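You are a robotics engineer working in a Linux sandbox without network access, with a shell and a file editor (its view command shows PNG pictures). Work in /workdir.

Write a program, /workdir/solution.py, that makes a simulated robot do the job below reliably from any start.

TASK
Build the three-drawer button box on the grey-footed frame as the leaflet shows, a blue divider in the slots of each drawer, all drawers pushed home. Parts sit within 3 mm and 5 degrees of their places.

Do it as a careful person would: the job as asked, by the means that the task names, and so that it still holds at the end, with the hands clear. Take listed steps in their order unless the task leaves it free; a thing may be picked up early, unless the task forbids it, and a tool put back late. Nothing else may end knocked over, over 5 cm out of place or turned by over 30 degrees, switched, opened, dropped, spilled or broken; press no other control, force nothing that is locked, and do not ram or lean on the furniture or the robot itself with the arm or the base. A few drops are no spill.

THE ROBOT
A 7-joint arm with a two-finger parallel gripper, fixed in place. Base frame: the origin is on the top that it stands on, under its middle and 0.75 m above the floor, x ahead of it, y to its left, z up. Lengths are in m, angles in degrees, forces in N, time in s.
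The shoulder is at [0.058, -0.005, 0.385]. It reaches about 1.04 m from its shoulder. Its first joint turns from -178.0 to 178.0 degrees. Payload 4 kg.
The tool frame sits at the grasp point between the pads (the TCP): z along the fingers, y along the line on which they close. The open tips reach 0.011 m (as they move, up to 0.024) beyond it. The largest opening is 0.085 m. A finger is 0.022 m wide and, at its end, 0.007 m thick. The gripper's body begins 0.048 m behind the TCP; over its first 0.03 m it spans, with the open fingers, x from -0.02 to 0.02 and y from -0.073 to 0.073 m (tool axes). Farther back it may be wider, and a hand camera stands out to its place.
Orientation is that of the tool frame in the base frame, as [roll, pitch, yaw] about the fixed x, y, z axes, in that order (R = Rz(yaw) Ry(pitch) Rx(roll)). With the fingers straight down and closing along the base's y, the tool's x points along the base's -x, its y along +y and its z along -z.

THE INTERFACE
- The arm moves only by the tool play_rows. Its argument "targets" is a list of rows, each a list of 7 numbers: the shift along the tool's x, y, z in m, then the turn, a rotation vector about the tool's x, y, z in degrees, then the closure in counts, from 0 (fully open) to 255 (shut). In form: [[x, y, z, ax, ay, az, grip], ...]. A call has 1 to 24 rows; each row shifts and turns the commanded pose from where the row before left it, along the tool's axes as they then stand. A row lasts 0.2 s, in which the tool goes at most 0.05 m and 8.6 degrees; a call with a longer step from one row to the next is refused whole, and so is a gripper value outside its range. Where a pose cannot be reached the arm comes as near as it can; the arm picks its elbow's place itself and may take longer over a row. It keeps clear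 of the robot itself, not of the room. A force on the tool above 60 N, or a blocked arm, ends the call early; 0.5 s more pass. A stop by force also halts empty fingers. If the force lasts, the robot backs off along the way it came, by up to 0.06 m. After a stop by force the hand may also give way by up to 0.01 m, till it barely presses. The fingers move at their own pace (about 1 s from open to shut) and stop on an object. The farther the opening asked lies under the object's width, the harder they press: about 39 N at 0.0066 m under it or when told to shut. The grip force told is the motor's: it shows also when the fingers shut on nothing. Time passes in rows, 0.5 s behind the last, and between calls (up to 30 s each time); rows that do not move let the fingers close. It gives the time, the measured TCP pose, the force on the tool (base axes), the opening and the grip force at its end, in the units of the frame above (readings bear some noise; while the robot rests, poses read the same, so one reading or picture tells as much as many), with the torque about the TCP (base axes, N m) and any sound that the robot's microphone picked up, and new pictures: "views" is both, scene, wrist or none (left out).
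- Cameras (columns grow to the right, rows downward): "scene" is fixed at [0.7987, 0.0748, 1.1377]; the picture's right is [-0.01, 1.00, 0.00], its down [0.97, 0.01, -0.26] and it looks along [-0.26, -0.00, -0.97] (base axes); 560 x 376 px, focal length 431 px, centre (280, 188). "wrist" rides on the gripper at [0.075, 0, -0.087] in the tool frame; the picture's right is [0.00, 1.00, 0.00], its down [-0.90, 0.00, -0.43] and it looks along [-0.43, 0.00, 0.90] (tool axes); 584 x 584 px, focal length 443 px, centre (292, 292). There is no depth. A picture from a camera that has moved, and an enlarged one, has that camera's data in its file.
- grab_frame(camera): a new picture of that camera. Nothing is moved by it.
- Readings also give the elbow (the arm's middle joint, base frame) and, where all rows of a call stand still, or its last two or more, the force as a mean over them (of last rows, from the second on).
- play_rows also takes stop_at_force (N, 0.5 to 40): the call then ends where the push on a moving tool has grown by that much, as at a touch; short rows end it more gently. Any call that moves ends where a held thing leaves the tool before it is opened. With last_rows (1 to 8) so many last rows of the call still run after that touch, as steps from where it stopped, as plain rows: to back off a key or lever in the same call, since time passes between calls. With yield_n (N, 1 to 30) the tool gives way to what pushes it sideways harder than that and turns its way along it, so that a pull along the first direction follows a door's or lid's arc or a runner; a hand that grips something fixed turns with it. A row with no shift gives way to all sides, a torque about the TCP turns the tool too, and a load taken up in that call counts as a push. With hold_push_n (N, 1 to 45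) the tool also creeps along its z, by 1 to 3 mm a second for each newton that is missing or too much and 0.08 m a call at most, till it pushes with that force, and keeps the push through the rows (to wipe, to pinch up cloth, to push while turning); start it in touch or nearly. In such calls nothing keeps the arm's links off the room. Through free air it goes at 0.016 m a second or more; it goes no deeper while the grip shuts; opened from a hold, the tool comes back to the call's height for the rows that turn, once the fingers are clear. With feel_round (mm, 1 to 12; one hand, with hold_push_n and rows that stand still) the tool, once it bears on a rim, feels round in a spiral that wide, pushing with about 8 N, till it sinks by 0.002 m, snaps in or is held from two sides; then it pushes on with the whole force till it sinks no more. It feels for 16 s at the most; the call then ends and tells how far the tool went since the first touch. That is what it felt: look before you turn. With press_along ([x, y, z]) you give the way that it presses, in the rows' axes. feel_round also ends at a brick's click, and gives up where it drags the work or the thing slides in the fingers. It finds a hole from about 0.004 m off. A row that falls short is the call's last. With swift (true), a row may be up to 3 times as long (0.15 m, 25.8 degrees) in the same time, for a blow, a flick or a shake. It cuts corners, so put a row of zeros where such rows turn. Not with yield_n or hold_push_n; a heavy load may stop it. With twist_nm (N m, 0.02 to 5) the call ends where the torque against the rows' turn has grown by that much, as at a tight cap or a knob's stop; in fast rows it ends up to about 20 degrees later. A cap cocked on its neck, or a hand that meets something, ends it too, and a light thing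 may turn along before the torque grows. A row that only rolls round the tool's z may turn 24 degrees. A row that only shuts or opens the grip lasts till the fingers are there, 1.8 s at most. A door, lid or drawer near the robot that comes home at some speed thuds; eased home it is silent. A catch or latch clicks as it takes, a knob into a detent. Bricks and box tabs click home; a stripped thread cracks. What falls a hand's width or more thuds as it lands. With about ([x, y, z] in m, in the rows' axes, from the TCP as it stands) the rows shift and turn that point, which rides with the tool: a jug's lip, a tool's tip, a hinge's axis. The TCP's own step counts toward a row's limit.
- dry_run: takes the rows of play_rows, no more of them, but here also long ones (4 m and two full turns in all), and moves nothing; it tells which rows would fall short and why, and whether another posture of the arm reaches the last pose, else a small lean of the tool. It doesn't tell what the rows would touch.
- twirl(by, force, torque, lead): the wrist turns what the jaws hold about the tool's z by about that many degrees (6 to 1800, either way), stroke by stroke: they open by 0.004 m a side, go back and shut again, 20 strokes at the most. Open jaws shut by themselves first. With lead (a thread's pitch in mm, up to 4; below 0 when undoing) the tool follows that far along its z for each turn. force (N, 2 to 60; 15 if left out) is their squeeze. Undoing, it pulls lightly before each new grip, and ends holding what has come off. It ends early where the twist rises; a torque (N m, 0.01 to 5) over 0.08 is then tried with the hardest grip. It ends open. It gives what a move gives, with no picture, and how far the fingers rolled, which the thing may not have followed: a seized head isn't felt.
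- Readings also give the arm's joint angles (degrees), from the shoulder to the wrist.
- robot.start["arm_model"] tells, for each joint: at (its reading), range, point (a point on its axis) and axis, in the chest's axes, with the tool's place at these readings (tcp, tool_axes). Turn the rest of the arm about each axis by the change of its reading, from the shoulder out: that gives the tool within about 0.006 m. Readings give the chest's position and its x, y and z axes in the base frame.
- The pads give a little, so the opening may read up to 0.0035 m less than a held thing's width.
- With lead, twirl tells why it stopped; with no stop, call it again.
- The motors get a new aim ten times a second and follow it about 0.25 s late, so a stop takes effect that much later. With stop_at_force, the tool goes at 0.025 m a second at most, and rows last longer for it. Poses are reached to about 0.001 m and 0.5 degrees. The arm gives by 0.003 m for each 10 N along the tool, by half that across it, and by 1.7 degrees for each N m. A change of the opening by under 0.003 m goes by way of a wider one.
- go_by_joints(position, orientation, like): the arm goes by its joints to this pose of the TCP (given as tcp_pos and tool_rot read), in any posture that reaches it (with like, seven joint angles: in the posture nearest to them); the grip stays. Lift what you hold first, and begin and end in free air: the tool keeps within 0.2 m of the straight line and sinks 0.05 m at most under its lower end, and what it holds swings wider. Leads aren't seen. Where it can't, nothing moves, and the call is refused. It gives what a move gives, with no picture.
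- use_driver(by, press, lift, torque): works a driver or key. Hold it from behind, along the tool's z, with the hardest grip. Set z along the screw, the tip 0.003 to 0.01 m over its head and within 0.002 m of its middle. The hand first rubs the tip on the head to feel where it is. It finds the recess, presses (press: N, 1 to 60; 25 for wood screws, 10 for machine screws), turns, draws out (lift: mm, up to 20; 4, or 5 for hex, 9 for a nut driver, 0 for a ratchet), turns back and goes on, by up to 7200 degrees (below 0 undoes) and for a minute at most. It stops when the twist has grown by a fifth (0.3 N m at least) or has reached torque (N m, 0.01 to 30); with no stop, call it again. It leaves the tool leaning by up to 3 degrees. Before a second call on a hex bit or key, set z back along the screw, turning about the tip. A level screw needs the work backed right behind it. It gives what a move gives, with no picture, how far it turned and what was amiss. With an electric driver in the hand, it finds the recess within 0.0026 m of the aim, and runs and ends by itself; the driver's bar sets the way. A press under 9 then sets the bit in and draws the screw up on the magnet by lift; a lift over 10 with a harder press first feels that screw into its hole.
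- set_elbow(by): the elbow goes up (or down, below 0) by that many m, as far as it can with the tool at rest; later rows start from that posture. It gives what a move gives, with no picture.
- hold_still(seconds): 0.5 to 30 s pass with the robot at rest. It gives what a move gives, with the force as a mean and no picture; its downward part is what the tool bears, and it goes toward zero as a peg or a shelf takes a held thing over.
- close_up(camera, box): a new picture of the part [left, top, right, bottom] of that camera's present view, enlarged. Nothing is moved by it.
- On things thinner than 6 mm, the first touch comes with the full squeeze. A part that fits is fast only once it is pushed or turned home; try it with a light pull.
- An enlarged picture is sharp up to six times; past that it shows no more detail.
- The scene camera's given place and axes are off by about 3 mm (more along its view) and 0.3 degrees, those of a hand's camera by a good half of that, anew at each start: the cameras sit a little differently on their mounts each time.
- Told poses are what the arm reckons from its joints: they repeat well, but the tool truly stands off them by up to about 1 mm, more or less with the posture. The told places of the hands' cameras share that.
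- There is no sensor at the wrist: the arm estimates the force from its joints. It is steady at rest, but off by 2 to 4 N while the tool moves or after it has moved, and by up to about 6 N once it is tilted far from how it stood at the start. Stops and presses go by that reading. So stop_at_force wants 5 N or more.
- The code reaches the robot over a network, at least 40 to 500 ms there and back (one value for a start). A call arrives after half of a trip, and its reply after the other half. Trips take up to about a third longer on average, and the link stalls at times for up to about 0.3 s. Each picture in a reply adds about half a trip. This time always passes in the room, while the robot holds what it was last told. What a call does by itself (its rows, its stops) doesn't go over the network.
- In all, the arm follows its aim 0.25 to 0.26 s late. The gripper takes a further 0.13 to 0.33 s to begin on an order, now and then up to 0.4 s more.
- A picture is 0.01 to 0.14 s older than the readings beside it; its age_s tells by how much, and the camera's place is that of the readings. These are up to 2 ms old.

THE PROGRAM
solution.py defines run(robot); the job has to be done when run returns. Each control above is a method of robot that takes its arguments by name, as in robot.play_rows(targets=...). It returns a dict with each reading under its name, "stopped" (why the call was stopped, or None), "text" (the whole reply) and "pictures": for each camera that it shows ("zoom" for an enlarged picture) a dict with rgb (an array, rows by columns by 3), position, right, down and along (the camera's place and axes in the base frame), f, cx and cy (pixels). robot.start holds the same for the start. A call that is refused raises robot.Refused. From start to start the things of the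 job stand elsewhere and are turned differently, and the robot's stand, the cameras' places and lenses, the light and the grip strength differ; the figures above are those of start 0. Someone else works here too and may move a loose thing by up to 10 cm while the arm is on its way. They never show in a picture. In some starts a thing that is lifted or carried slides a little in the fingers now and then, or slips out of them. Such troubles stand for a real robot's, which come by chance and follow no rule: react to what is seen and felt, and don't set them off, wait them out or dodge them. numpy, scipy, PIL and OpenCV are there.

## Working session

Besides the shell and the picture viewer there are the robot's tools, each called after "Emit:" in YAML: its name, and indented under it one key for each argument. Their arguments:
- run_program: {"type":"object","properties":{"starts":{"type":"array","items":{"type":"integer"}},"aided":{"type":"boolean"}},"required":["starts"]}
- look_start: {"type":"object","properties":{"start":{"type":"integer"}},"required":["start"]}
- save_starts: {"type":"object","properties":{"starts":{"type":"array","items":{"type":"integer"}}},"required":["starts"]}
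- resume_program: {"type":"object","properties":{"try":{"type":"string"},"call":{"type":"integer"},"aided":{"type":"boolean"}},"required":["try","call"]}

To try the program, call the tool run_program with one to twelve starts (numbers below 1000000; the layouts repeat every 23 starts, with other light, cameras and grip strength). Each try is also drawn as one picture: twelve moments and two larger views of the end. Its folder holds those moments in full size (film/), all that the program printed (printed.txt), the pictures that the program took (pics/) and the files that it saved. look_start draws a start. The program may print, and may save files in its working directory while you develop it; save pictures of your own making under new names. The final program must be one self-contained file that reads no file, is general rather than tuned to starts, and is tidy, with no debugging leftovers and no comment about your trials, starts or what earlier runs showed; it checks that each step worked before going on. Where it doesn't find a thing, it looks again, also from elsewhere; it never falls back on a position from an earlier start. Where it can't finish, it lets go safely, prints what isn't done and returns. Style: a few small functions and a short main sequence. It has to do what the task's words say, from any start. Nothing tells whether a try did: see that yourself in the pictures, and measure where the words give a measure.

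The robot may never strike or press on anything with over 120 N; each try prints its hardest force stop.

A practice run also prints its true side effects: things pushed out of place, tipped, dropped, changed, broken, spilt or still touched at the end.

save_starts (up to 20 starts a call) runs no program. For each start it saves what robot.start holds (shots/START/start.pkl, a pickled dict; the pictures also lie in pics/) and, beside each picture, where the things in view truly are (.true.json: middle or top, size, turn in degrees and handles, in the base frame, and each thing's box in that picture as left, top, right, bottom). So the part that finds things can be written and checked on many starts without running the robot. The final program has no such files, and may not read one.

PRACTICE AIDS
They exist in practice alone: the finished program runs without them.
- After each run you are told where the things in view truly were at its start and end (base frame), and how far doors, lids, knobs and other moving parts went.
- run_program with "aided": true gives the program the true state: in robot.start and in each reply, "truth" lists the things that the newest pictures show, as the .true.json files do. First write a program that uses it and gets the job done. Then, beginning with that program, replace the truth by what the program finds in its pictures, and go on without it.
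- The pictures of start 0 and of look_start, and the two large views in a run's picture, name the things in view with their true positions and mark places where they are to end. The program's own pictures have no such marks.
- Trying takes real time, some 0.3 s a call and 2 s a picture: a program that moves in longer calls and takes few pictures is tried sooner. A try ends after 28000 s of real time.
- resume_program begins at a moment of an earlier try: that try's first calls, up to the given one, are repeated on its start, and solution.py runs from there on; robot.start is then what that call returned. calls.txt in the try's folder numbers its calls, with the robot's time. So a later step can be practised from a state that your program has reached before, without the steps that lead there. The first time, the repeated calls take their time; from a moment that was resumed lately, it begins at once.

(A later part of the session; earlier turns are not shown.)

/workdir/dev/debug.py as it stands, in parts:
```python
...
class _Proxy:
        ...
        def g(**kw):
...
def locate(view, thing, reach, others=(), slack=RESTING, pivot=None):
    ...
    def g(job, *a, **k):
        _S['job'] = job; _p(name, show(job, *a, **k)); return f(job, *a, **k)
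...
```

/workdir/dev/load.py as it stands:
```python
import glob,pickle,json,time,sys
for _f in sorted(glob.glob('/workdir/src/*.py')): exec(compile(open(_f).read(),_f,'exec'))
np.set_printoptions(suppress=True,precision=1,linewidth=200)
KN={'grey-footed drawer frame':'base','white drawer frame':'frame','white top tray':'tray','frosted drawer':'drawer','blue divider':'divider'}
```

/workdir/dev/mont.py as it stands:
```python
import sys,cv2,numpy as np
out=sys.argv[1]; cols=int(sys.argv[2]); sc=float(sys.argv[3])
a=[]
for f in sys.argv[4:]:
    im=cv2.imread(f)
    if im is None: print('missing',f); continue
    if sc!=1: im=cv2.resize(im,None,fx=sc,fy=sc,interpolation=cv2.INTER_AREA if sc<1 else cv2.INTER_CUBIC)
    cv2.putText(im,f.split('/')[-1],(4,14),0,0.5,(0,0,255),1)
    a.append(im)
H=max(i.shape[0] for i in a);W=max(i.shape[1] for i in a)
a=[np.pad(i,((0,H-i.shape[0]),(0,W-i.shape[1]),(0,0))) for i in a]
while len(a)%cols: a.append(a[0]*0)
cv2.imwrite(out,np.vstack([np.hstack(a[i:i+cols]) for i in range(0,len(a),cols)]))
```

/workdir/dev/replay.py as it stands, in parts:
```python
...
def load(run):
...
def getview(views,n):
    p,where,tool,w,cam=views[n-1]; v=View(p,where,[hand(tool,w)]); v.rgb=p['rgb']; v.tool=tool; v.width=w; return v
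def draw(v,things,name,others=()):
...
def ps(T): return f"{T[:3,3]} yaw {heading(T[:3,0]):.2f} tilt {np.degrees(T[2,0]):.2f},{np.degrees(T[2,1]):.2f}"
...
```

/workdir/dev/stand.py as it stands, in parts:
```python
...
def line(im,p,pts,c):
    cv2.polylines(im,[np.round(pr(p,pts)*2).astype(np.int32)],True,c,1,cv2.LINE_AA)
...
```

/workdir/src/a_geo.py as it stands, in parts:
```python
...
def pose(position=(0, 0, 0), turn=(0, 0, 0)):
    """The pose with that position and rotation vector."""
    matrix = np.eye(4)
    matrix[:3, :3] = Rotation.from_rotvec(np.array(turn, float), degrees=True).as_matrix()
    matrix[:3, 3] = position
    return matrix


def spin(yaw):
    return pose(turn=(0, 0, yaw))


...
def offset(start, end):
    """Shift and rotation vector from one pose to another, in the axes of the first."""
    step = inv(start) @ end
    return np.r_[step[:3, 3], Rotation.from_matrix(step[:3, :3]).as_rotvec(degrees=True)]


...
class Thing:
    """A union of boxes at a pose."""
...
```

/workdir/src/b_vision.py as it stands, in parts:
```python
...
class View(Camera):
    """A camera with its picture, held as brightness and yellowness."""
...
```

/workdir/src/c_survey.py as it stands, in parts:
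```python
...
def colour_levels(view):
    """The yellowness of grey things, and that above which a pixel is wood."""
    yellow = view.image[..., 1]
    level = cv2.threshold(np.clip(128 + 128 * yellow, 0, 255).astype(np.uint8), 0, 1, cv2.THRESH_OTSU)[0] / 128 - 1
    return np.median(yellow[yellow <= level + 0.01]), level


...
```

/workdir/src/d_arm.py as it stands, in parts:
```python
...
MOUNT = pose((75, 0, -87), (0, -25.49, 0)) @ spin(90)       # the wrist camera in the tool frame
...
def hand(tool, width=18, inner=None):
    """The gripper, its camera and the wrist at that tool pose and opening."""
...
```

Emit:
resume_program:
  try: "010_start0"
  call: 84

```text
start 0: the program ran to its end; ended at 185 s after 24 calls; force stops 0; side effects: chest divider is still touched; picture: runs/011_start0/film.png
truly, at the start (base frame, m): grey-footed drawer frame middle [0.453, 0.131, 0.033], turned -33.0 degrees; white drawer frame middle [0.282, 0.015, 0.029], turned 152.0 degrees; white drawer frame middle [0.251, -0.193, 0.029], turned 133.0 degrees; white top tray middle [0.077, -0.293, 0.013], turned -152.0 degrees; frosted drawer middle [0.649, 0.378, 0.022], turned -132.0 degrees; blue divider middle [0.535, 0.25, 0.025], turned 45.0 degrees; frosted drawer middle [0.565, -0.033, 0.022], turned -59.0 degrees; blue divider middle [0.564, 0.278, 0.025], turned 45.0 degrees; frosted drawer middle [0.709, 0.15, 0.022], turned 7.0 degrees; blue divider middle [0.592, 0.306, 0.025], turned 45.0 degrees
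truly, at the end (base frame, m): grey-footed drawer frame middle [0.454, 0.133, 0.033], turned -33.0 degrees; white drawer frame middle [0.282, 0.015, 0.029], turned 152.0 degrees; white drawer frame middle [0.251, -0.193, 0.029], turned 133.0 degrees; white top tray middle [0.077, -0.293, 0.013], turned -152.0 degrees; frosted drawer middle [0.649, 0.378, 0.022], turned -132.0 degrees; blue divider middle [0.535, 0.25, 0.025], turned 45.0 degrees; frosted drawer middle [0.448, 0.122, 0.033], turned -33.0 degrees; blue divider middle [0.564, 0.278, 0.025], turned 45.0 degrees; frosted drawer middle [0.709, 0.15, 0.022], turned 7.0 degrees; blue divider middle [0.455, 0.131, 0.053], turned -34.0 degrees; leaflet middle [0.29, 0.372, 0.133], turned 57.0 degrees
, 0.02, 0.23] 0.0027 None
[0.4527, 0.1296, 0.1043] [179.7, -0.2, 56.6] [-2.5, 0.2, 0.1] [0.02, -0.18, -0.02] 0.0027 None
[0.4527, 0.1296, 0.1022] [179.7, -0.2, 56.6] [-2.5, 0.4, 0.4] [0.05, 0.04, -0.02] 0.0027 None
[0.4529, 0.1297, 0.1] [179.7, -0.2, 56.6] [-2.0, 0.5, 0.2] [0.04, -0.06, 0.11] 0.0027 None
[0.4531, 0.1297, 0.0986] [179.7, -0.2, 56.6] [-2.1, 0.5, 0.2] [-0.03, -0.01, 0.14] 0.0027 None
[0.4529, 0.1296, 0.097] [179.7, -0.3, 56.6] [-1.8, 0.9, 1.6] [-0.13, 0.02, 0.0] 0.0027 None
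[0.453, 0.1294, 0.0967] [179.7, -0.6, 56.6] [-2.9, 0.3, 5.0] [0.06, -0.11, 0.1] 0.0027 None
[0.4531, 0.1293, 0.0966] [179.7, -0.9, 56.7] [-3.8, -0.6, 9.1] [0.15, -0.15, 0.2] 0.0027 None
[0.4532, 0.1288, 0.095] [179.6, -1.0, 56.7] [-4.5, -1.3, 11.1] [0.31, -0.14, 0.12] 0.0027 None
[0.4529, 0.1287, 0.0931] [179.6, -0.9, 56.6] [-4.2, -2.6, 10.6] [0.35, -0.23, 0.16] 0.0027 None
[0.4526, 0.1285, 0.0911] [179.6, -1.0, 56.6] [-3.9, -2.7, 10.3] [0.35, -0.02, 0.2] 0.0027 None
[0.4527, 0.1284, 0.0887] [179.6, -1.0, 56.6] [-4.2, -3.0, 10.1] [0.32, -0.19, 0.05] 0.0027 None
[0.4525, 0.1284, 0.0873] [179.6, -1.0, 56.4] [-4.6, -3.0, 11.3] [0.28, -0.02, 0.17] 0.0027 None
[0.4526, 0.1285, 0.0848] [179.6, -1.0, 56.4] [-4.5, -3.3, 10.8] [0.39, -0.22, -0.15] 0.0027 None
[0.4527, 0.1284, 0.083] [179.6, -1.0, 56.4] [-4.1, -3.0, 11.1] [0.45, -0.19, -0.12] 0.0027 None
[0.4526, 0.1284, 0.0806] [179.6, -1.0, 56.4] [-3.7, -2.5, 10.6] [0.45, -0.33, -0.05] 0.0027 None
[0.4528, 0.1287, 0.0787] [179.6, -1.0, 56.5] [-3.9, -2.1, 10.5] [0.28, -0.37, 0.09] 0.0027 None
[0.4526, 0.1286, 0.0776] [179.6, -1.0, 56.5] [-4.1, -2.0, 11.4] [0.27, -0.22, -0.03] 0.0027 None
[0.4528, 0.1288, 0.0772] [179.6, -0.9, 56.5] [-5.3, -2.1, 15.2] [0.26, -0.24, -0.03] 0.0027 None
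[0.4534, 0.1291, 0.0768] [179.6, -0.9, 56.5] [-5.9, -2.7, 17.7] [0.24, -0.14, -0.01] 0.0027 None
[0.4535, 0.1291, 0.0763] [179.5, -0.9, 56.5] [-5.8, -2.8, 21.5] [0.11, -0.26, -0.01] 0.0027 None
[0.4537, 0.1291, 0.0723] [179.5, -1.1, 56.5] [-4.3, -1.2, 18.0] [0.35, -0.19, 0.06] 0.0027 None
clock: 184.9
tcp_pos: [0.4537, 0.1291, 0.0723]
tool_rot: [179.5, -1.1, 56.5]
force: [-4.3, -1.2, 18.0]
mean force: [-5.4, -1.5, 21.15]
ft_torque: [0.35, -0.19, 0.06]
gripper_width: 0.0027
grasp_force: 33.4
joint angles: [12.3, 46.4, -7.7, 114.2, 16.0, 19.2, 23.9]
elbow: [0.358, 0.0599, 0.676]
joints allow a turn about the tool's z of: [280.0, -200.0]
chest position: [-0.0001, 0.0001, 0.3848]
chest axes: [[1.0, 0.0, 0.0003], [0.0, 1.0, 0.0001], [-0.0003, -0.0001, 1.0]]
```

```bash
cd /workdir && ls runs/011_start0/pics runs/011_start0/film; python3 dev/mont.py /tmp/m.png 2 1.3 $(ls runs/011_start0/pics/*wrist*.png | tail -4)
```

```text
runs/011_start0/film:
00_0s.png
01_16s.png
02_35s.png
03_49s.png
04_62s.png
05_80s.png
06_93s.png
07_114s.png
08_130s.png
09_145s.png
10_172s.png
11_185s.png

runs/011_start0/pics:
113_wrist.json
113_wrist.png
119_wrist.json
119_wrist.png
123_wrist.json
123_wrist.png
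134_wrist.json
134_wrist.png
```

View /tmp/m.png

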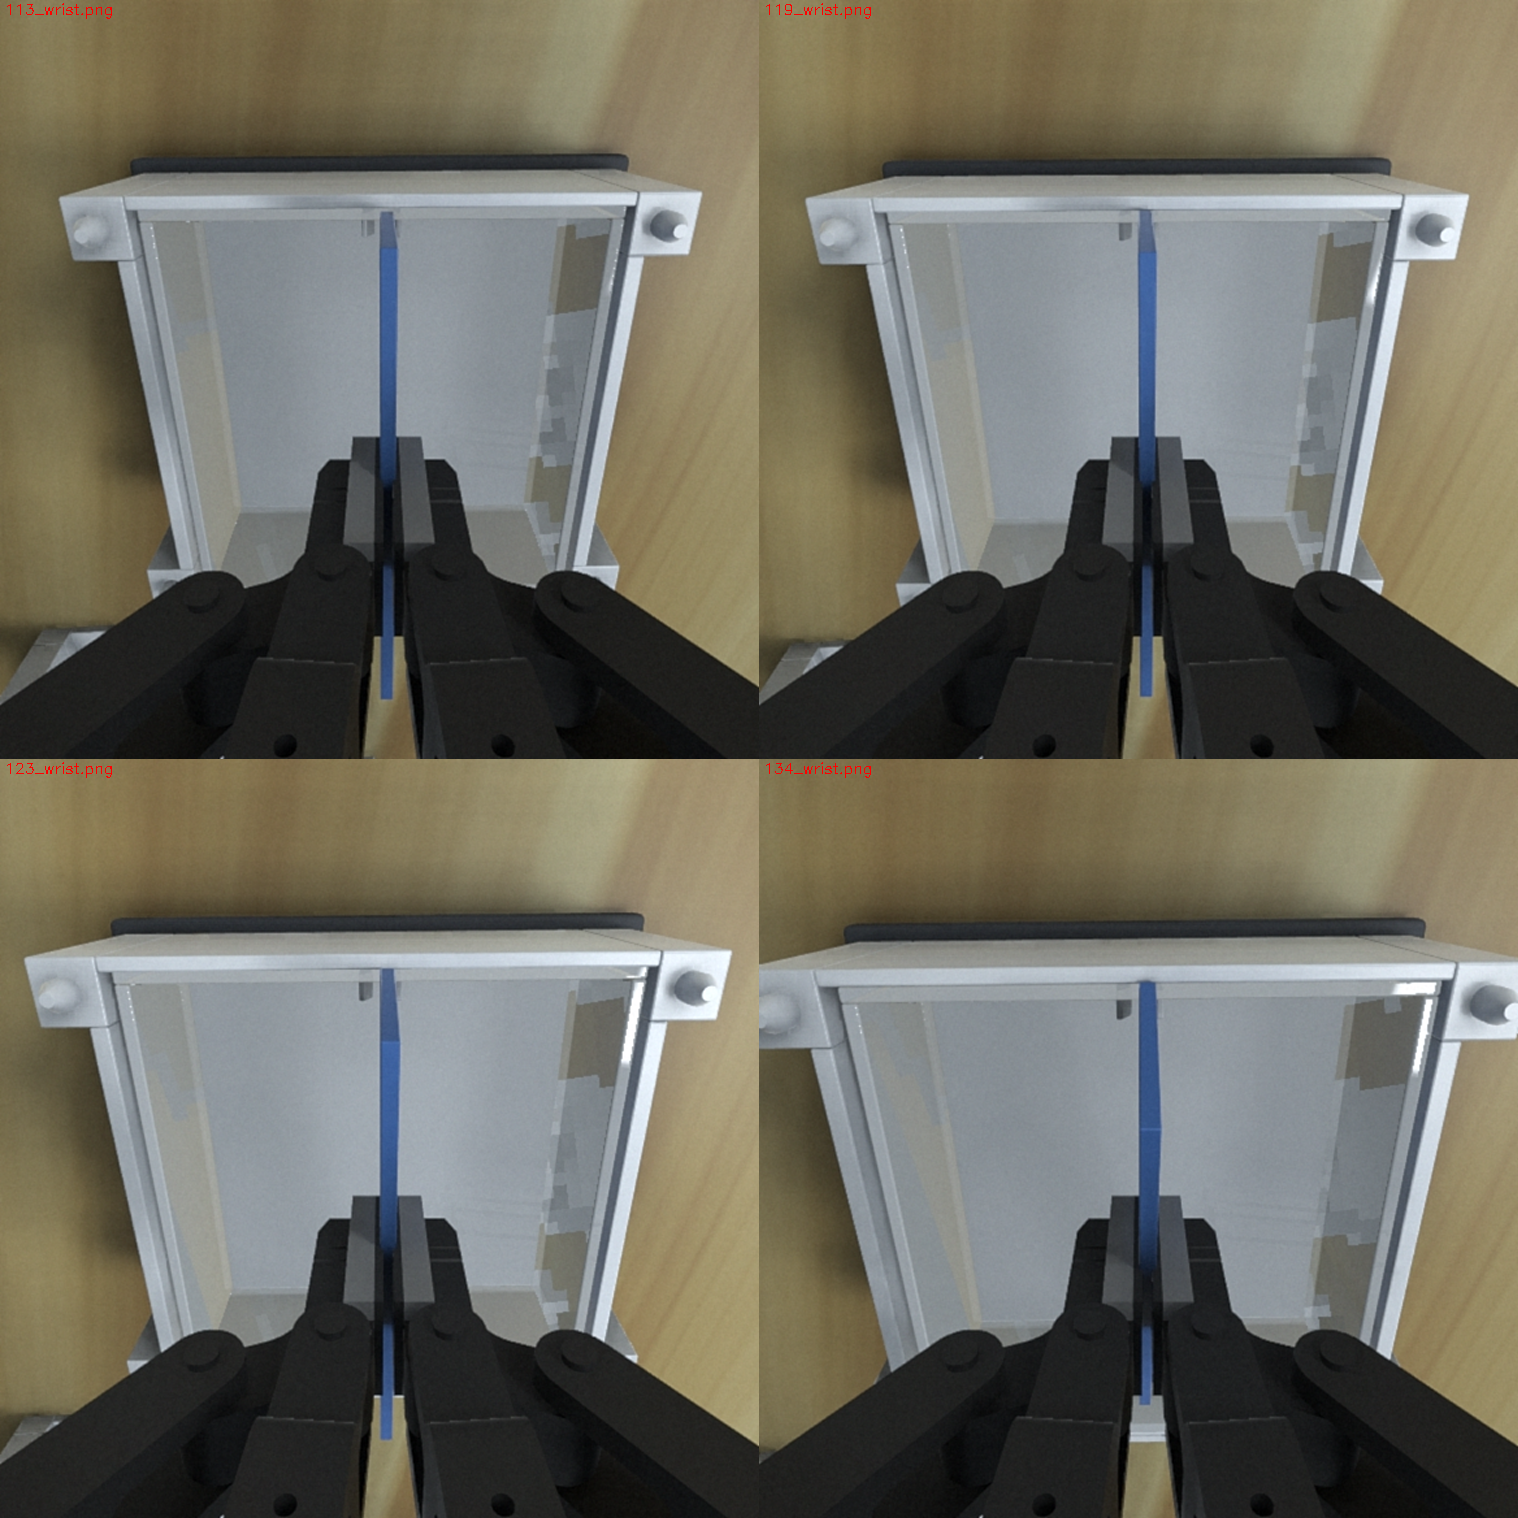

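```bash
cd /workdir && grep -E "v4[0123] " runs/010_start0/printed.txt | cut -c1-200; cat > /tmp/t.py <<'E'
exec(open('/workdir/dev/replay.py').read())
start,log,views=load('010_start0')
d=Thing('drawer',pose((452.4,125.7,11.7),(0,0,-33.06)))
b=Thing('base',pose((452.4,125.7,11.7),(0,0,-33.06))@pose((0,1,-4)))
for n in (38,40,41,42,43,44,45,46,47,48):
    v=getview(views,n)
    f=locate(v,d,(6,6,0,0,0,2),[b]); g=locate(v,b,(6,6,0,0,0,2),[d])
    print(n,'tool',v.tool[:3,3],'drawer',ps(f.pose),f.count,round(f.share,2),'in tool',(inv(v.tool)@f.pose)[:3,3],'| base',ps(g.pose),g.count)
    draw(v,[f],f'/tmp/o{n}.jpg',[b])
start,log,views=load('011_start0')
for n in (1,2):
    v=getview(views,n)
    f=locate(v,d,(6,6,0,0,0,2),[b]); g=locate(v,b,(6,6,0,0,0,2),[d])
    print(n,'tool',v.tool[:3,3],'drawer',ps(f.pose),f.count,round(f.share,2),'in tool',(inv(v.tool)@f.pose)[:3,3],'| base',ps(g.pose),g.count)
    draw(v,[f],f'/tmp/p{n}.jpg',[b])
E
python3 /tmp/t.py; python3 - <<'E'
import cv2,numpy as np
ims=[cv2.resize(cv2.imread(f'/tmp/{n}.jpg')[190:340,340:540],None,fx=4,fy=4,interpolation=cv2.INTER_CUBIC) for n in ('o40','o41','o42','p1')]
cv2.imwrite('/tmp/m.png',np.vstack([np.hstack(ims[:2]),np.hstack(ims[2:])]))
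E
```

```text
[ 147.0 c82]    v40 look divider share 0.72 n 183 d [-3.   1.8  9.2] [-0.0, -0.18, -0.19] 
[ 147.0 c82]    v40 look divider share 0.66 n 170 d [ 7.8  1.8 18.1] [0.06, 0.48, -0.13] 
[ 147.0 c82]    v40 look divider share 0.69 n 182 d [-3.9  1.8 15.7] [0.06, 11.2, -0.15] 
[ 147.0 c82]    v40 look divider share 0.61 n 180 d [-6.3  2.  13. ] [0.21, 7.95, -0.43] 
[ 147.0 c82]    v40 look divider share 0.67 n 180 d [-8.9  1.8  9.4] [0.04, 6.1, -0.17] 
[ 147.0 c82]    v40 look divider share 0.63 n 179 d [-13.5   1.8  11.1] [0.03, -0.28, -0.18] 
[ 147.0 c82]    v40 look divider share 0.64 n 180 d [-10.3   1.8   9.5] [0.01, -8.94, -0.18] 
[ 147.0 c82]    v40 look divider share 0.60 n 180 d [-10.8   1.8   0.5] [0.02, -7.76, -0.18] 
[ 147.0 c82]    v40 look divider share 0.70 n 173 d [-22.4   2.3  11.2] [0.43, 4.14, -0.62] 
[ 147.0 c82]    v40 look divider share 0.68 n 173 d [-23.    2.3  11.8] [0.34, -4.15, -0.65] 
[ 147.0 c82]    v40 sight drawer share 0.94 n 163 d [ 3.6  0.3 -0.2] [-0.05, 0.27, -0.12] [452.4 125.7  11.7] yaw -33.06 tilt -0.06,-0.28
[ 150.3 c84]    v41 look divider share 0.74 n 184 d [ 1.9 -0.  -2.5] [-0.03, -3.93, 0.0] 
[ 150.3 c84]    v41 look divider share 0.62 n 181 d [-0.1  0.3  5.6] [0.21, 13.17, -0.2] 
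[ 150.3 c84]    v41 look divider share 0.77 n 182 d [-0.3  0.3  6.6] [0.26, 15.72, -0.2] 
[ 150.3 c84]    v41 look divider share 0.65 n 179 d [-6.8  0.3  5.6] [0.17, 6.24, -0.25] 
[ 150.3 c84]    v41 look divider share 0.80 n 122 d [-2.1  0.1  2.5] [-0.21, 2.45, -0.23] 
[ 150.3 c84]    v41 look divider share 0.80 n 122 d [-2.2  0.1  2.7] [-0.24, -5.19, -0.22] 
[ 150.3 c84]    v41 look divider share 0.66 n 181 d [-7.3  0.  -3.1] [0.02, -13.73, -0.01] 
[ 150.3 c84]    v41 look divider share 0.65 n 177 d [-15.4   0.4   6.3] [0.12, -10.89, -0.37] 
[ 158.0 c89]    v42 look divider share 0.82 n 182 d [ 1.8 -0.2 -6. ] [-0.14, -3.08, 0.08] 
[ 163.1 c92]    v43 look divider share 0.73 n 183 d [-0.3 -0.1  0.5] [-0.07, 2.0, 0.15] 
[ 163.1 c92]    v43 look divider share 0.77 n 167 d [ 2.5 -0.2 -1.9] [-0.14, 11.92, 0.2] 
[ 163.1 c92]    v43 look divider share 0.78 n 182 d [-1.   0.2  6.9] [0.12, 19.48, -0.09] 
[ 163.1 c92]    v43 look divider share 0.79 n 170 d [ 8.9 -0.3 -6.4] [-0.19, -5.77, 0.26] 
[ 163.1 c92]    v43 look divider share 0.76 n 182 d [-1.3  0.1  5.1] [0.07, 4.42, -0.11] 
[ 163.1 c92]    v43 look divider share 0.77 n 183 d [-2.5  0.1  3.9] [-0.04, -1.81, -0.12] 
[ 163.1 c92]    v43 look divider share 0.68 n 181 d [-7.6 -0.2 -1.8] [-0.08, -12.53, 0.18] 
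[ 163.1 c92]    v43 look divider share 0.74 n 118 d [-16.9   0.1   6.6] [-0.18, -12.86, -0.12] 
[ 163.1 c92]    v43 sight drawer share 0.91 n 410 d [-0.1  0.4 -0.5] [0.07, -0.22, 0.21] [452.5 126.   11.2] yaw -32.85 tilt 0.16,-0.21
[ 163.1 c92]    v43 refresh frame share 0.75 n 91 d [-5.1 -1.6  0.9] [0.01, 0.06, -1.12] [285.5  12.    2. ] yaw 151.20 tilt 0.48,0.55
38 tool [389.3 102.  120.4] drawer [449.4 127.5  11.3] yaw -32.95 tilt 0.09,-0.02 372 0.85 in tool [ 36.7 -54.3 109. ] | base [449.5 128.7   7.3] yaw -32.94 tilt -0.01,-0.16 112
40 tool [449.7 126.7 125.2] drawer [452.4 125.7  11.6] yaw -33.03 tilt -0.06,-0.22 243 0.93 in tool [  1.2   2.  113.6] | base [452.4 126.9   7.4] yaw -32.99 tilt -0.03,-0.01 323
41 tool [453.  129.7 114.8] drawer [452.6 125.8  11.5] yaw -33.02 tilt -0.12,-0.25 228 0.85 in tool [ -3.5   2.  103.3] | base [452.5 127.1   7.3] yaw -32.98 tilt -0.12,-0.01 299
42 tool [452.2 128.4  95.1] drawer [452.8 126.2  11.5] yaw -33.01 tilt -0.03,-0.08 192 0.79 in tool [-1.8  1.4 83.6] | base [452.6 127.3   7.4] yaw -32.99 tilt -0.12,-0.03 280
43 tool [426.5  92.2 134.7] drawer [452.5 126.1  11.2] yaw -32.87 tilt 0.13,-0.19 434 0.83 in tool [ 35.9   2.7 125.6] | base [452.5 127.3   7.3] yaw -32.93 tilt 0.04,-0.11 190
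44 tool [453.2 128.9 121.6] drawer [452.7 126.2  11.5] yaw -32.98 tilt -0.08,-0.17 236 0.88 in tool [ -2.3   0.9 110.1] | base [452.5 127.3   7.4] yaw -32.98 tilt -0.15,-0.03 311
45 tool [452.3 129.2  95.8] drawer [452.9 126.2  11.4] yaw -33.06 tilt -0.03,-0.04 193 0.78 in tool [-2.2  1.4 84.4] | base [452.6 127.2   7.3] yaw -33.04 tilt -0.10,-0.06 280
46 tool [427.7  93.7 142.8] drawer [452.4 126.3  11.3] yaw -32.98 tilt 0.07,-0.14 438 0.9 in tool [ 38.3   1.5 132.3] | base [452.4 127.6   7.4] yaw -32.98 tilt 0.00,-0.11 187
47 tool [452.2 130.1 123.3] drawer [452.9 125.9  11.5] yaw -32.94 tilt -0.09,-0.14 253 0.91 in tool [ -1.3   2.5 111.9] | base [452.7 127.    7.4] yaw -32.96 tilt -0.12,-0.07 312
48 tool [451.5 129.7  97.4] drawer [452.8 126.2  11.3] yaw -32.85 tilt -0.03,-0.17 214 0.75 in tool [-1.1  2.3 86.1] | base [452.5 127.3   7.2] yaw -32.99 tilt -0.10,-0.09 280Traceback (most recent call last):
  File "/tmp/t.py", line 10, in <module>
    start,log,views=load('011_start0')
                    ~~~~^^^^^^^^^^^^^^
  File "<string>", line 5, in load
FileNotFoundError: [Errno 2] No such file or directory: '/workdir/runs/011_start0/log.pkl'
[ WARN:0@0.023] global loadsave.cpp:275 findDecoder imread_('/tmp/p1.jpg'): can't open/read file: check file path/integrity
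Traceback (most recent call last):
  File "<stdin>", line 2, in <module>
TypeError: 'NoneType' object is not subscriptable
```

View /tmp/m.png

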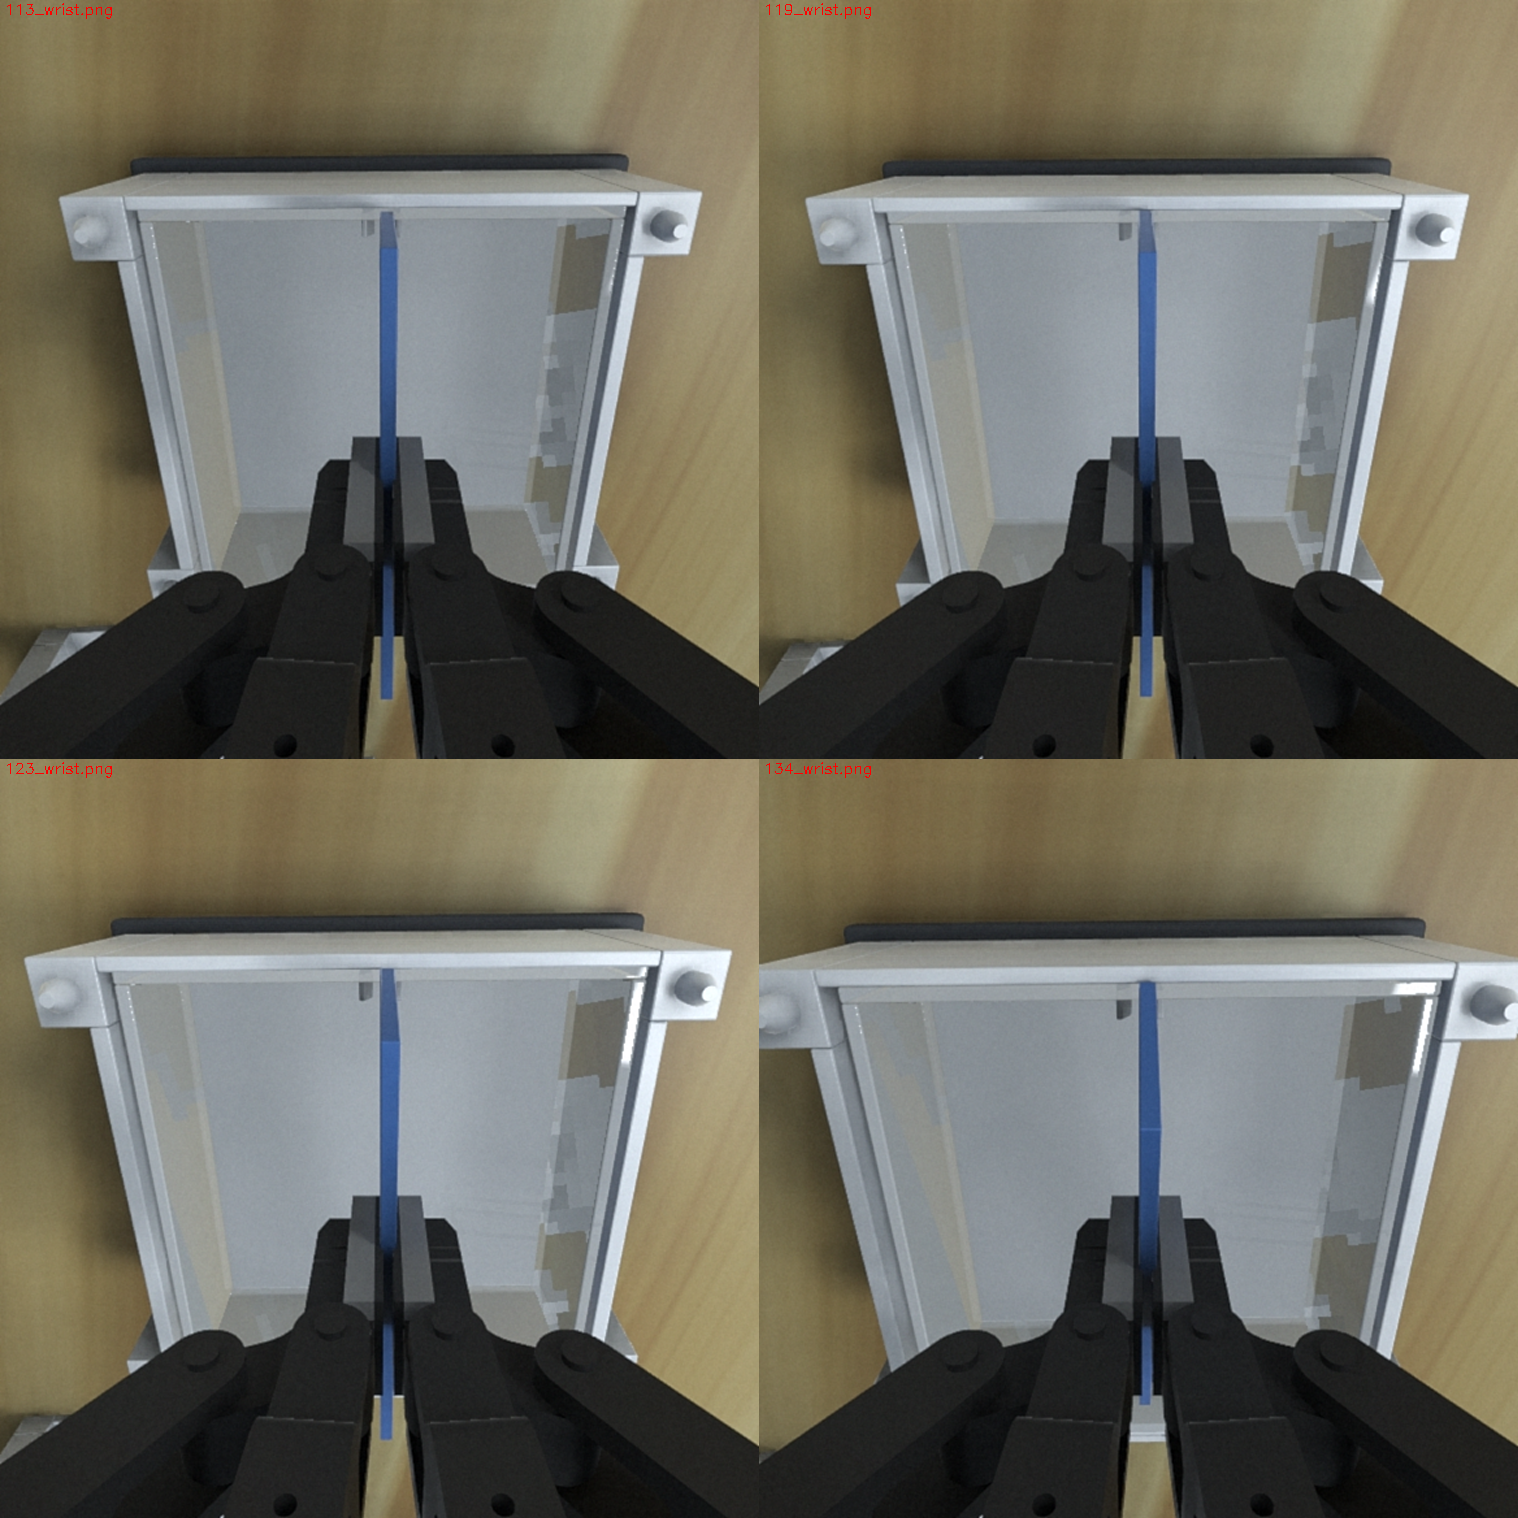

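```bash
cd /workdir && cat runs/011_start0/pics/113_wrist.json; cat >> dev/replay.py <<'E'
def fileview(path):
    j=json.load(open(path+'.json')); rgb=cv2.imread(path+'.png')[...,::-1].copy(); j['rgb']=rgb
    where = pose(1000*np.asarray(j['position'])); where[:3,:3]=Rotation.from_matrix(np.array([j['right'],j['down'],j['along']]).T).as_matrix()
    tool=where@inv(MOUNT); v=View(j,where,[hand(tool,3)]); v.rgb=rgb; v.tool=tool; return v
E
cat > /tmp/t.py <<'E'
exec(open('/workdir/dev/replay.py').read())
d=Thing('drawer',pose((452.4,125.7,11.7),(0,0,-33.06)))
b=Thing('base',pose((452.4,125.7,11.7),(0,0,-33.06))@pose((0,1,-4)))
for n in (113,119):
    v=fileview(f'runs/011_start0/pics/{n}_wrist')
    f=locate(v,d,(6,6,0,0,0,2),[b]); g=locate(v,b,(6,6,0,0,0,2),[d])
    print(n,'tool',v.tool[:3,3],'drawer',ps(f.pose),f.count,round(f.share,2),'in tool',offset(v.tool@pose(turn=(180,0,0))@spin(-90),f.pose),'| base',ps(g.pose),g.count)
    draw(v,[f],f'/tmp/p{n}.jpg',[b])
ims=[cv2.resize(cv2.imread(f'/tmp/{n}.jpg')[190:340,340:540],None,fx=4,fy=4,interpolation=cv2.INTER_CUBIC) for n in ('o40','o41','o42','p113')]
cv2.imwrite('/tmp/m.png',np.vstack([np.hstack(ims[:2]),np.hstack(ims[2:])]))
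E
python3 /tmp/t.py
```

```text
{"position": [0.4922, 0.1928, 0.1887], "right": [0.8341, -0.5514, 0.0061], "down": [-0.5006, -0.7525, 0.4277], "along": [-0.2313, -0.3599, -0.9038], "f": 442.6, "cx": 292.0, "cy": 292.0, "age_s": 0.043}113 tool [451.4 130.1 101.5] drawer [450.6 126.7  12.8] yaw -33.13 tilt -0.06,-0.24 181 0.8 in tool [  0.7  -3.6 -88.7  -0.4   0.4   0.3] | base [451.  127.6   8.8] yaw -33.06 tilt -0.10,-0.09 282
119 tool [451.7 129.3  95.9] drawer [450.9 126.8  12.3] yaw -33.21 tilt -0.12,-0.17 183 0.76 in tool [  0.1  -3.9 -83.6  -1.1   0.5   0.1] | base [451.1 127.6   8.3] yaw -33.06 tilt -0.08,-0.05 276
```

View /tmp/m.png

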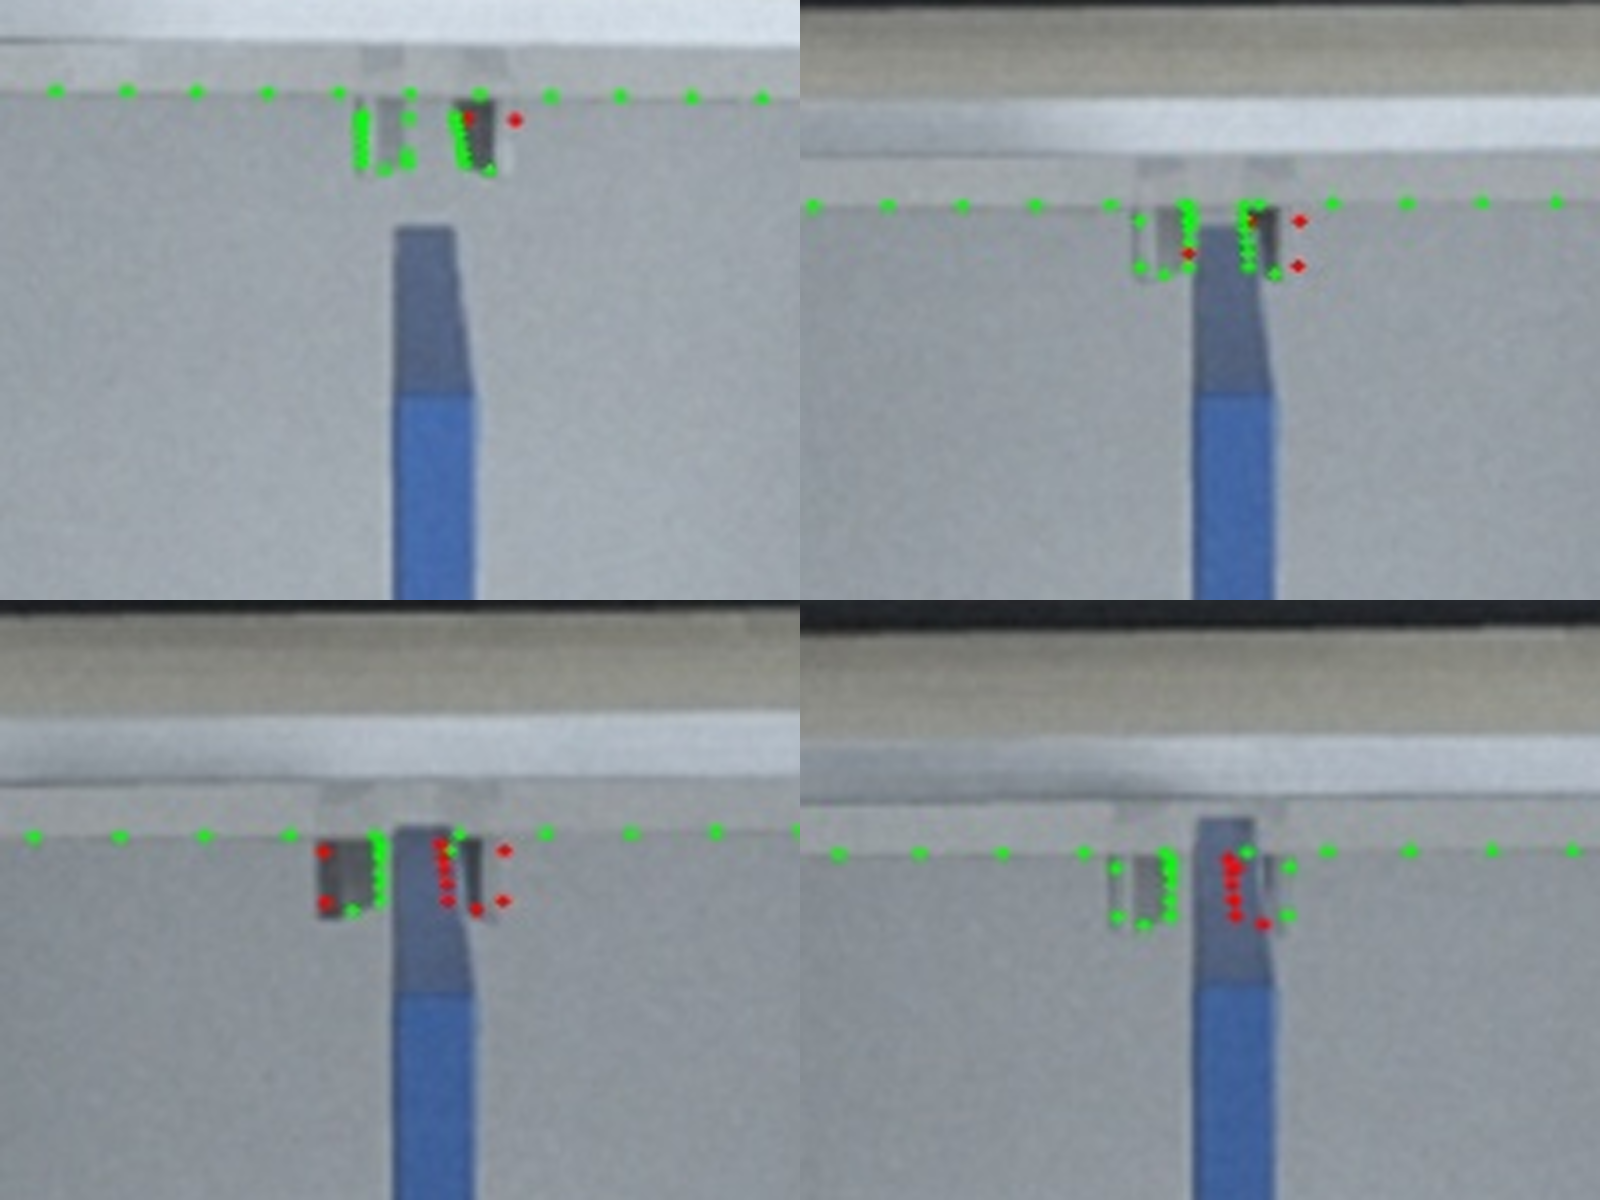

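```bash
cd /workdir && cat > /tmp/t.py <<'E'
exec(open('/workdir/dev/replay.py').read())
np.set_printoptions(precision=2)
start,log,views=load('010_start0')
for p,where,tool,w,cam in views[9:50:3]:
    if cam=='wrist':
        W = pose(1000*np.asarray(p['position'])); W[:3,:3]=Rotation.from_matrix(np.array([p['right'],p['down'],p['along']]).T).as_matrix()
        print((inv(tool)@W)[:3,3], offset(where,W), p['f'], p.get('age_s'))
for n in range(0,40,4):
    s=pickle.load(open(f'shots/{n}/start.pkl','rb')); p=s['pictures']['wrist']
    tool = pose(1000*np.array(s['tcp_pos'])); tool[:3,:3]=Rotation.from_euler('xyz',s['tool_rot'],degrees=True).as_matrix()
    W = pose(1000*np.asarray(p['position'])); W[:3,:3]=Rotation.from_matrix(np.array([p['right'],p['down'],p['along']]).T).as_matrix()
    print(n,(inv(tool)@W)[:3,3], offset(tool@MOUNT,W)[3:],p['f'])
E
python3 /tmp/t.py; head -12 runs/011_start0/printed.txt
```

```text
[ 74.05  -0.32 -88.94] [-0.32  1.69 -1.34  0.04  0.04  0.07] 442.6 0.037
[ 75.07  -1.43 -88.31] [-1.43  0.5  -1.22 -0.02  0.04  0.04] 1346.1 0.032
[ 73.89  -0.83 -88.1 ] [-0.83  1.48 -0.51 -0.03  0.1   0.04] 1318.7 0.037
[ 73.78  -0.57 -88.22] [-0.57  1.63 -0.57 -0.03 -0.    0.05] 721.9 0.042
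[ 73.58   0.29 -87.95] [ 0.29  1.69 -0.24 -0.01 -0.02  0.07] 442.6 0.045
[ 73.68   0.38 -88.13] [ 0.38  1.68 -0.45  0.02  0.01 -0.02] 442.6 0.033
[ 75.01  -1.21 -88.1 ] [-1.21  0.47 -1.   -0.03  0.    0.  ] 442.6 0.027
[ 74.81  -1.36 -88.19] [-1.36  0.69 -0.99  0.   -0.    0.04] 442.6 0.055
[ 74.76  -1.42 -87.8 ] [-1.42  0.55 -0.62 -0.04  0.04 -0.02] 442.6 0.025
[ 74.67  -1.72 -88.1 ] [-1.72  0.77 -0.85 -0.03  0.02  0.04] 442.6 0.046
0 [ 76.65   0.8  -88.17] [-0.04 -0.08 -0.05] 442.6
4 [ 74.5   0.9 -88.1] [-0.03  0.02 -0.04] 442.6
8 [ 76.3    0.35 -88.1 ] [ 0.01 -0.06  0.06] 442.6
12 [ 76.5   0.9 -88.1] [-0.04 -0.01 -0.05] 442.6
16 [ 74.2   1.2 -88.1] [-0.01  0.03  0.03] 442.6
20 [ 74.1   0.4 -87.9] [-0.04 -0.02  0.03] 442.6
24 [ 75.4    1.27 -88.1 ] [ 0.04  0.05 -0.07] 442.6
28 [ 74.4   -1.55 -88.3 ] [ 0.11 -0.03 -0.03] 442.6
32 [ 76.     0.57 -87.9 ] [0.03 0.05 0.04] 442.6
36 [ 73.45   0.6  -87.97] [-0.02 -0.05  0.03] 442.6
[0.4523, 0.1298, 0.117] [179.7, -0.2, 56.6] [-1.6, 0.1, -0.4] [0.15, -0.01, 0.0] 0.0027 None
[0.4529, 0.1298, 0.1085] [179.7, -0.2, 56.6] [-2.2, -0.1, 0.6] [0.17, 0.02, 0.12] 0.0027 None
[0.4528, 0.1297, 0.1065] [179.7, -0.2, 56.6] [-2.2, 0.1, 0.2] [0.12, 0.02, 0.23] 0.0027 None
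[0.4527, 0.1296, 0.1043] [179.7, -0.2, 56.6] [-2.5, 0.2, 0.1] [0.02, -0.18, -0.02] 0.0027 None
[0.4527, 0.1296, 0.1022] [179.7, -0.2, 56.6] [-2.5, 0.4, 0.4] [0.05, 0.04, -0.02] 0.0027 None
[0.4529, 0.1297, 0.1] [179.7, -0.2, 56.6] [-2.0, 0.5, 0.2] [0.04, -0.06, 0.11] 0.0027 None
[0.4531, 0.1297, 0.0986] [179.7, -0.2, 56.6] [-2.1, 0.5, 0.2] [-0.03, -0.01, 0.14] 0.0027 None
[0.4529, 0.1296, 0.097] [179.7, -0.3, 56.6] [-1.8, 0.9, 1.6] [-0.13, 0.02, 0.0] 0.0027 None
[0.453, 0.1294, 0.0967] [179.7, -0.6, 56.6] [-2.9, 0.3, 5.0] [0.06, -0.11, 0.1] 0.0027 None
[0.4531, 0.1293, 0.0966] [179.7, -0.9, 56.7] [-3.8, -0.6, 9.1] [0.15, -0.15, 0.2] 0.0027 None
[0.4532, 0.1288, 0.095] [179.6, -1.0, 56.7] [-4.5, -1.3, 11.1] [0.31, -0.14, 0.12] 0.0027 None
[0.4529, 0.1287, 0.0931] [179.6, -0.9, 56.6] [-4.2, -2.6, 10.6] [0.35, -0.23, 0.16] 0.0027 None
```

```bash
cd /workdir && cat > /tmp/t.py <<'E'
exec(open('/workdir/dev/replay.py').read())
start,log,views=load('010_start0')
import matplotlib; matplotlib.use('Agg'); import matplotlib.pyplot as plt
fig,ax=plt.subplots(5,1,figsize=(15,12))
vs=[getview(views,n) for n in (40,41,42)]+[fileview(f'runs/011_start0/pics/{n}_wrist') for n in (123,134)]
for a,v in zip(ax,vs):
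    g=colour_levels(v)[0]
    w=v.image[:,270:314]; col=w[...,1].argmin(1)
    a.plot(g-w[...,1].min(1),label='blue'); a.plot(v.image[:,298,0]-4,label='bright'); a.plot(g-v.image[:,298,1]); a.grid(); a.set_ylim(-1,1.3)
plt.tight_layout(); plt.savefig('/tmp/m.png')
E
python3 /tmp/t.py
```

```text
Traceback (most recent call last):
  File "/tmp/t.py", line 3, in <module>
    import matplotlib; matplotlib.use('Agg'); import matplotlib.pyplot as plt
    ^^^^^^^^^^^^^^^^^
ModuleNotFoundError: No module named 'matplotlib'
```

View /tmp/m.png

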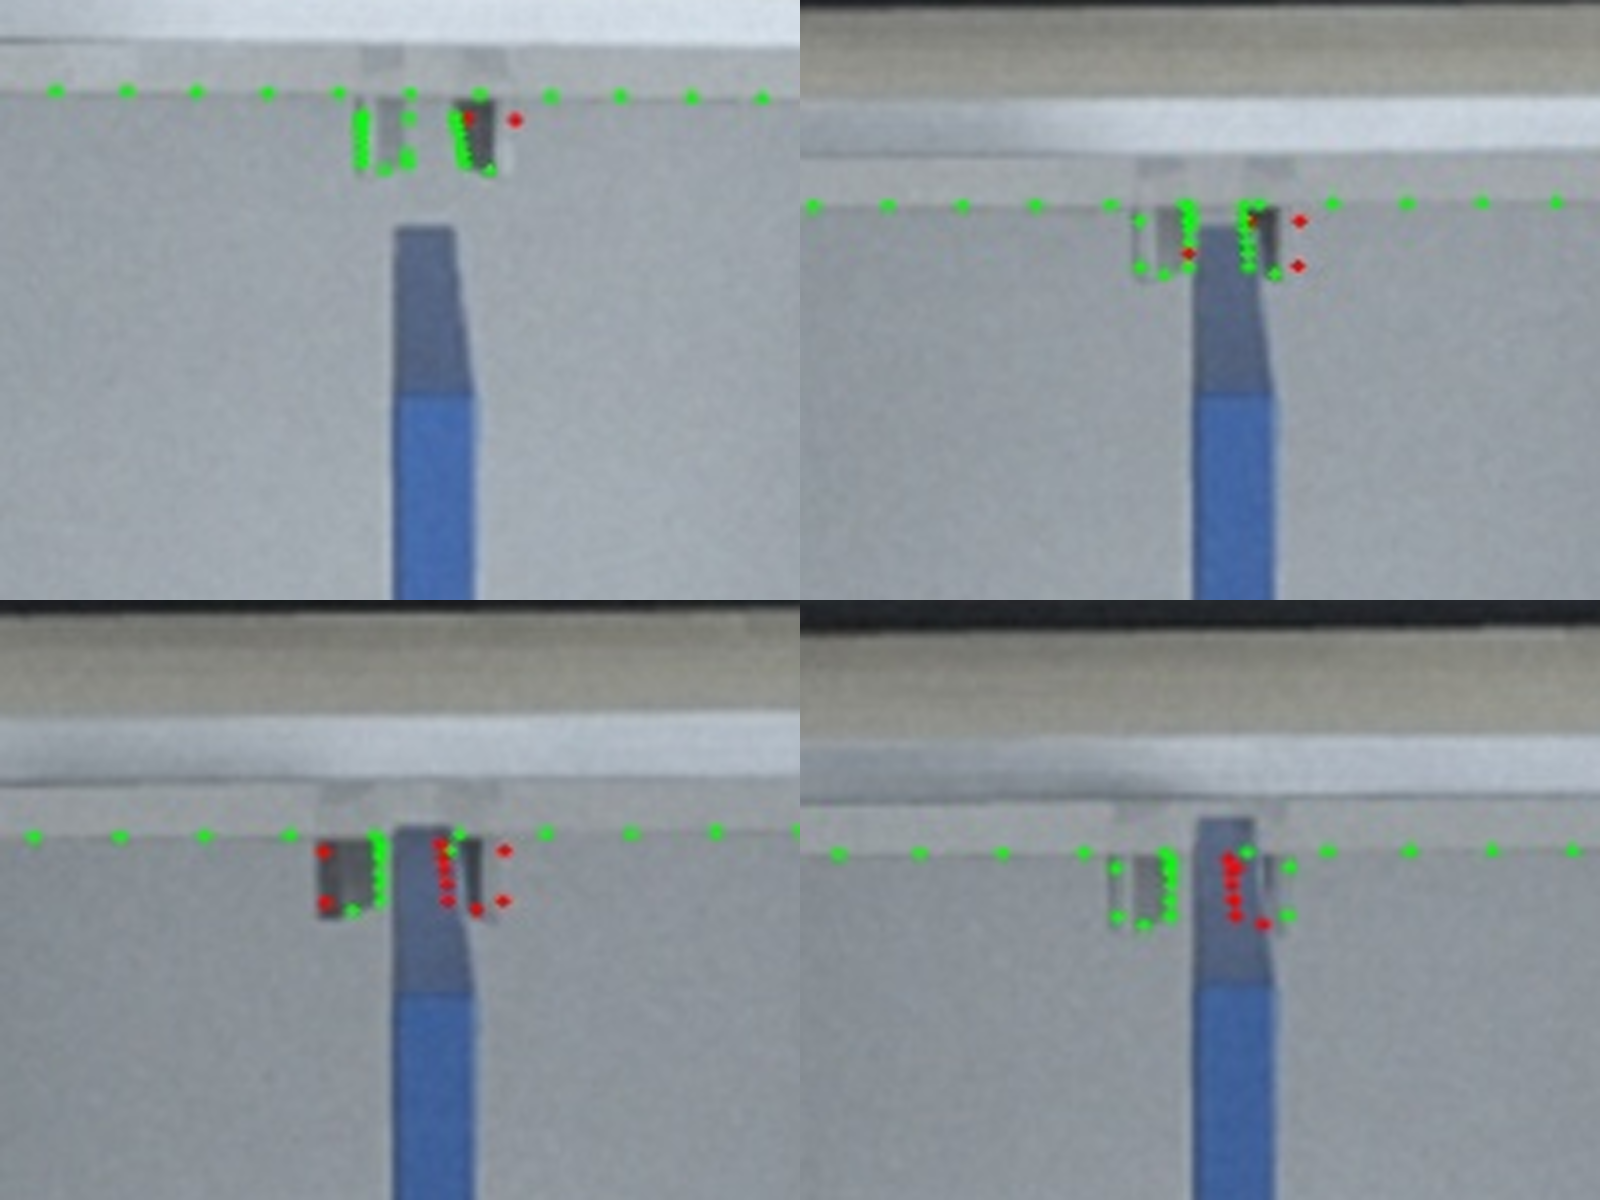

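```bash
cd /workdir && cat >> dev/replay.py <<'E'
def plot(series,lo,hi,h=200,sx=2):
    c=np.full((h,len(series[0])*sx,3),255,np.uint8)
    for y in np.arange(np.ceil(lo*5)/5,hi,0.2): cv2.line(c,(0,int((hi-y)/(hi-lo)*h)),(c.shape[1],int((hi-y)/(hi-lo)*h)),(0,0,0) if abs(y)<1e-6 else (225,225,225))
    for x in range(0,len(series[0]),50): cv2.line(c,(x*sx,0),(x*sx,h),(225,225,225))
    for s,col in zip(series,[(255,0,0),(0,0,255),(0,160,0),(0,140,255)]):
        cv2.polylines(c,[np.c_[np.arange(len(s))*sx,(hi-np.array(s))/(hi-lo)*h].astype(np.int32)],False,col)
    return c
E
cat > /tmp/t.py <<'E'
exec(open('/workdir/dev/replay.py').read())
start,log,views=load('010_start0')
vs=[getview(views,n) for n in (40,41,42)]+[fileview(f'runs/011_start0/pics/{n}_wrist') for n in (123,134)]
out=[]
for v in vs:
    g=colour_levels(v)[0]
    w=v.image[:,270:314]
    out.append(plot([g-w[...,1].min(1),v.image[:,298,0]-4,g-v.image[:,298,1]],-1.2,1.3))
cv2.imwrite('/tmp/m2.png',np.vstack(out))
E
python3 /tmp/t.py && echo ok
```

```text
ok
```

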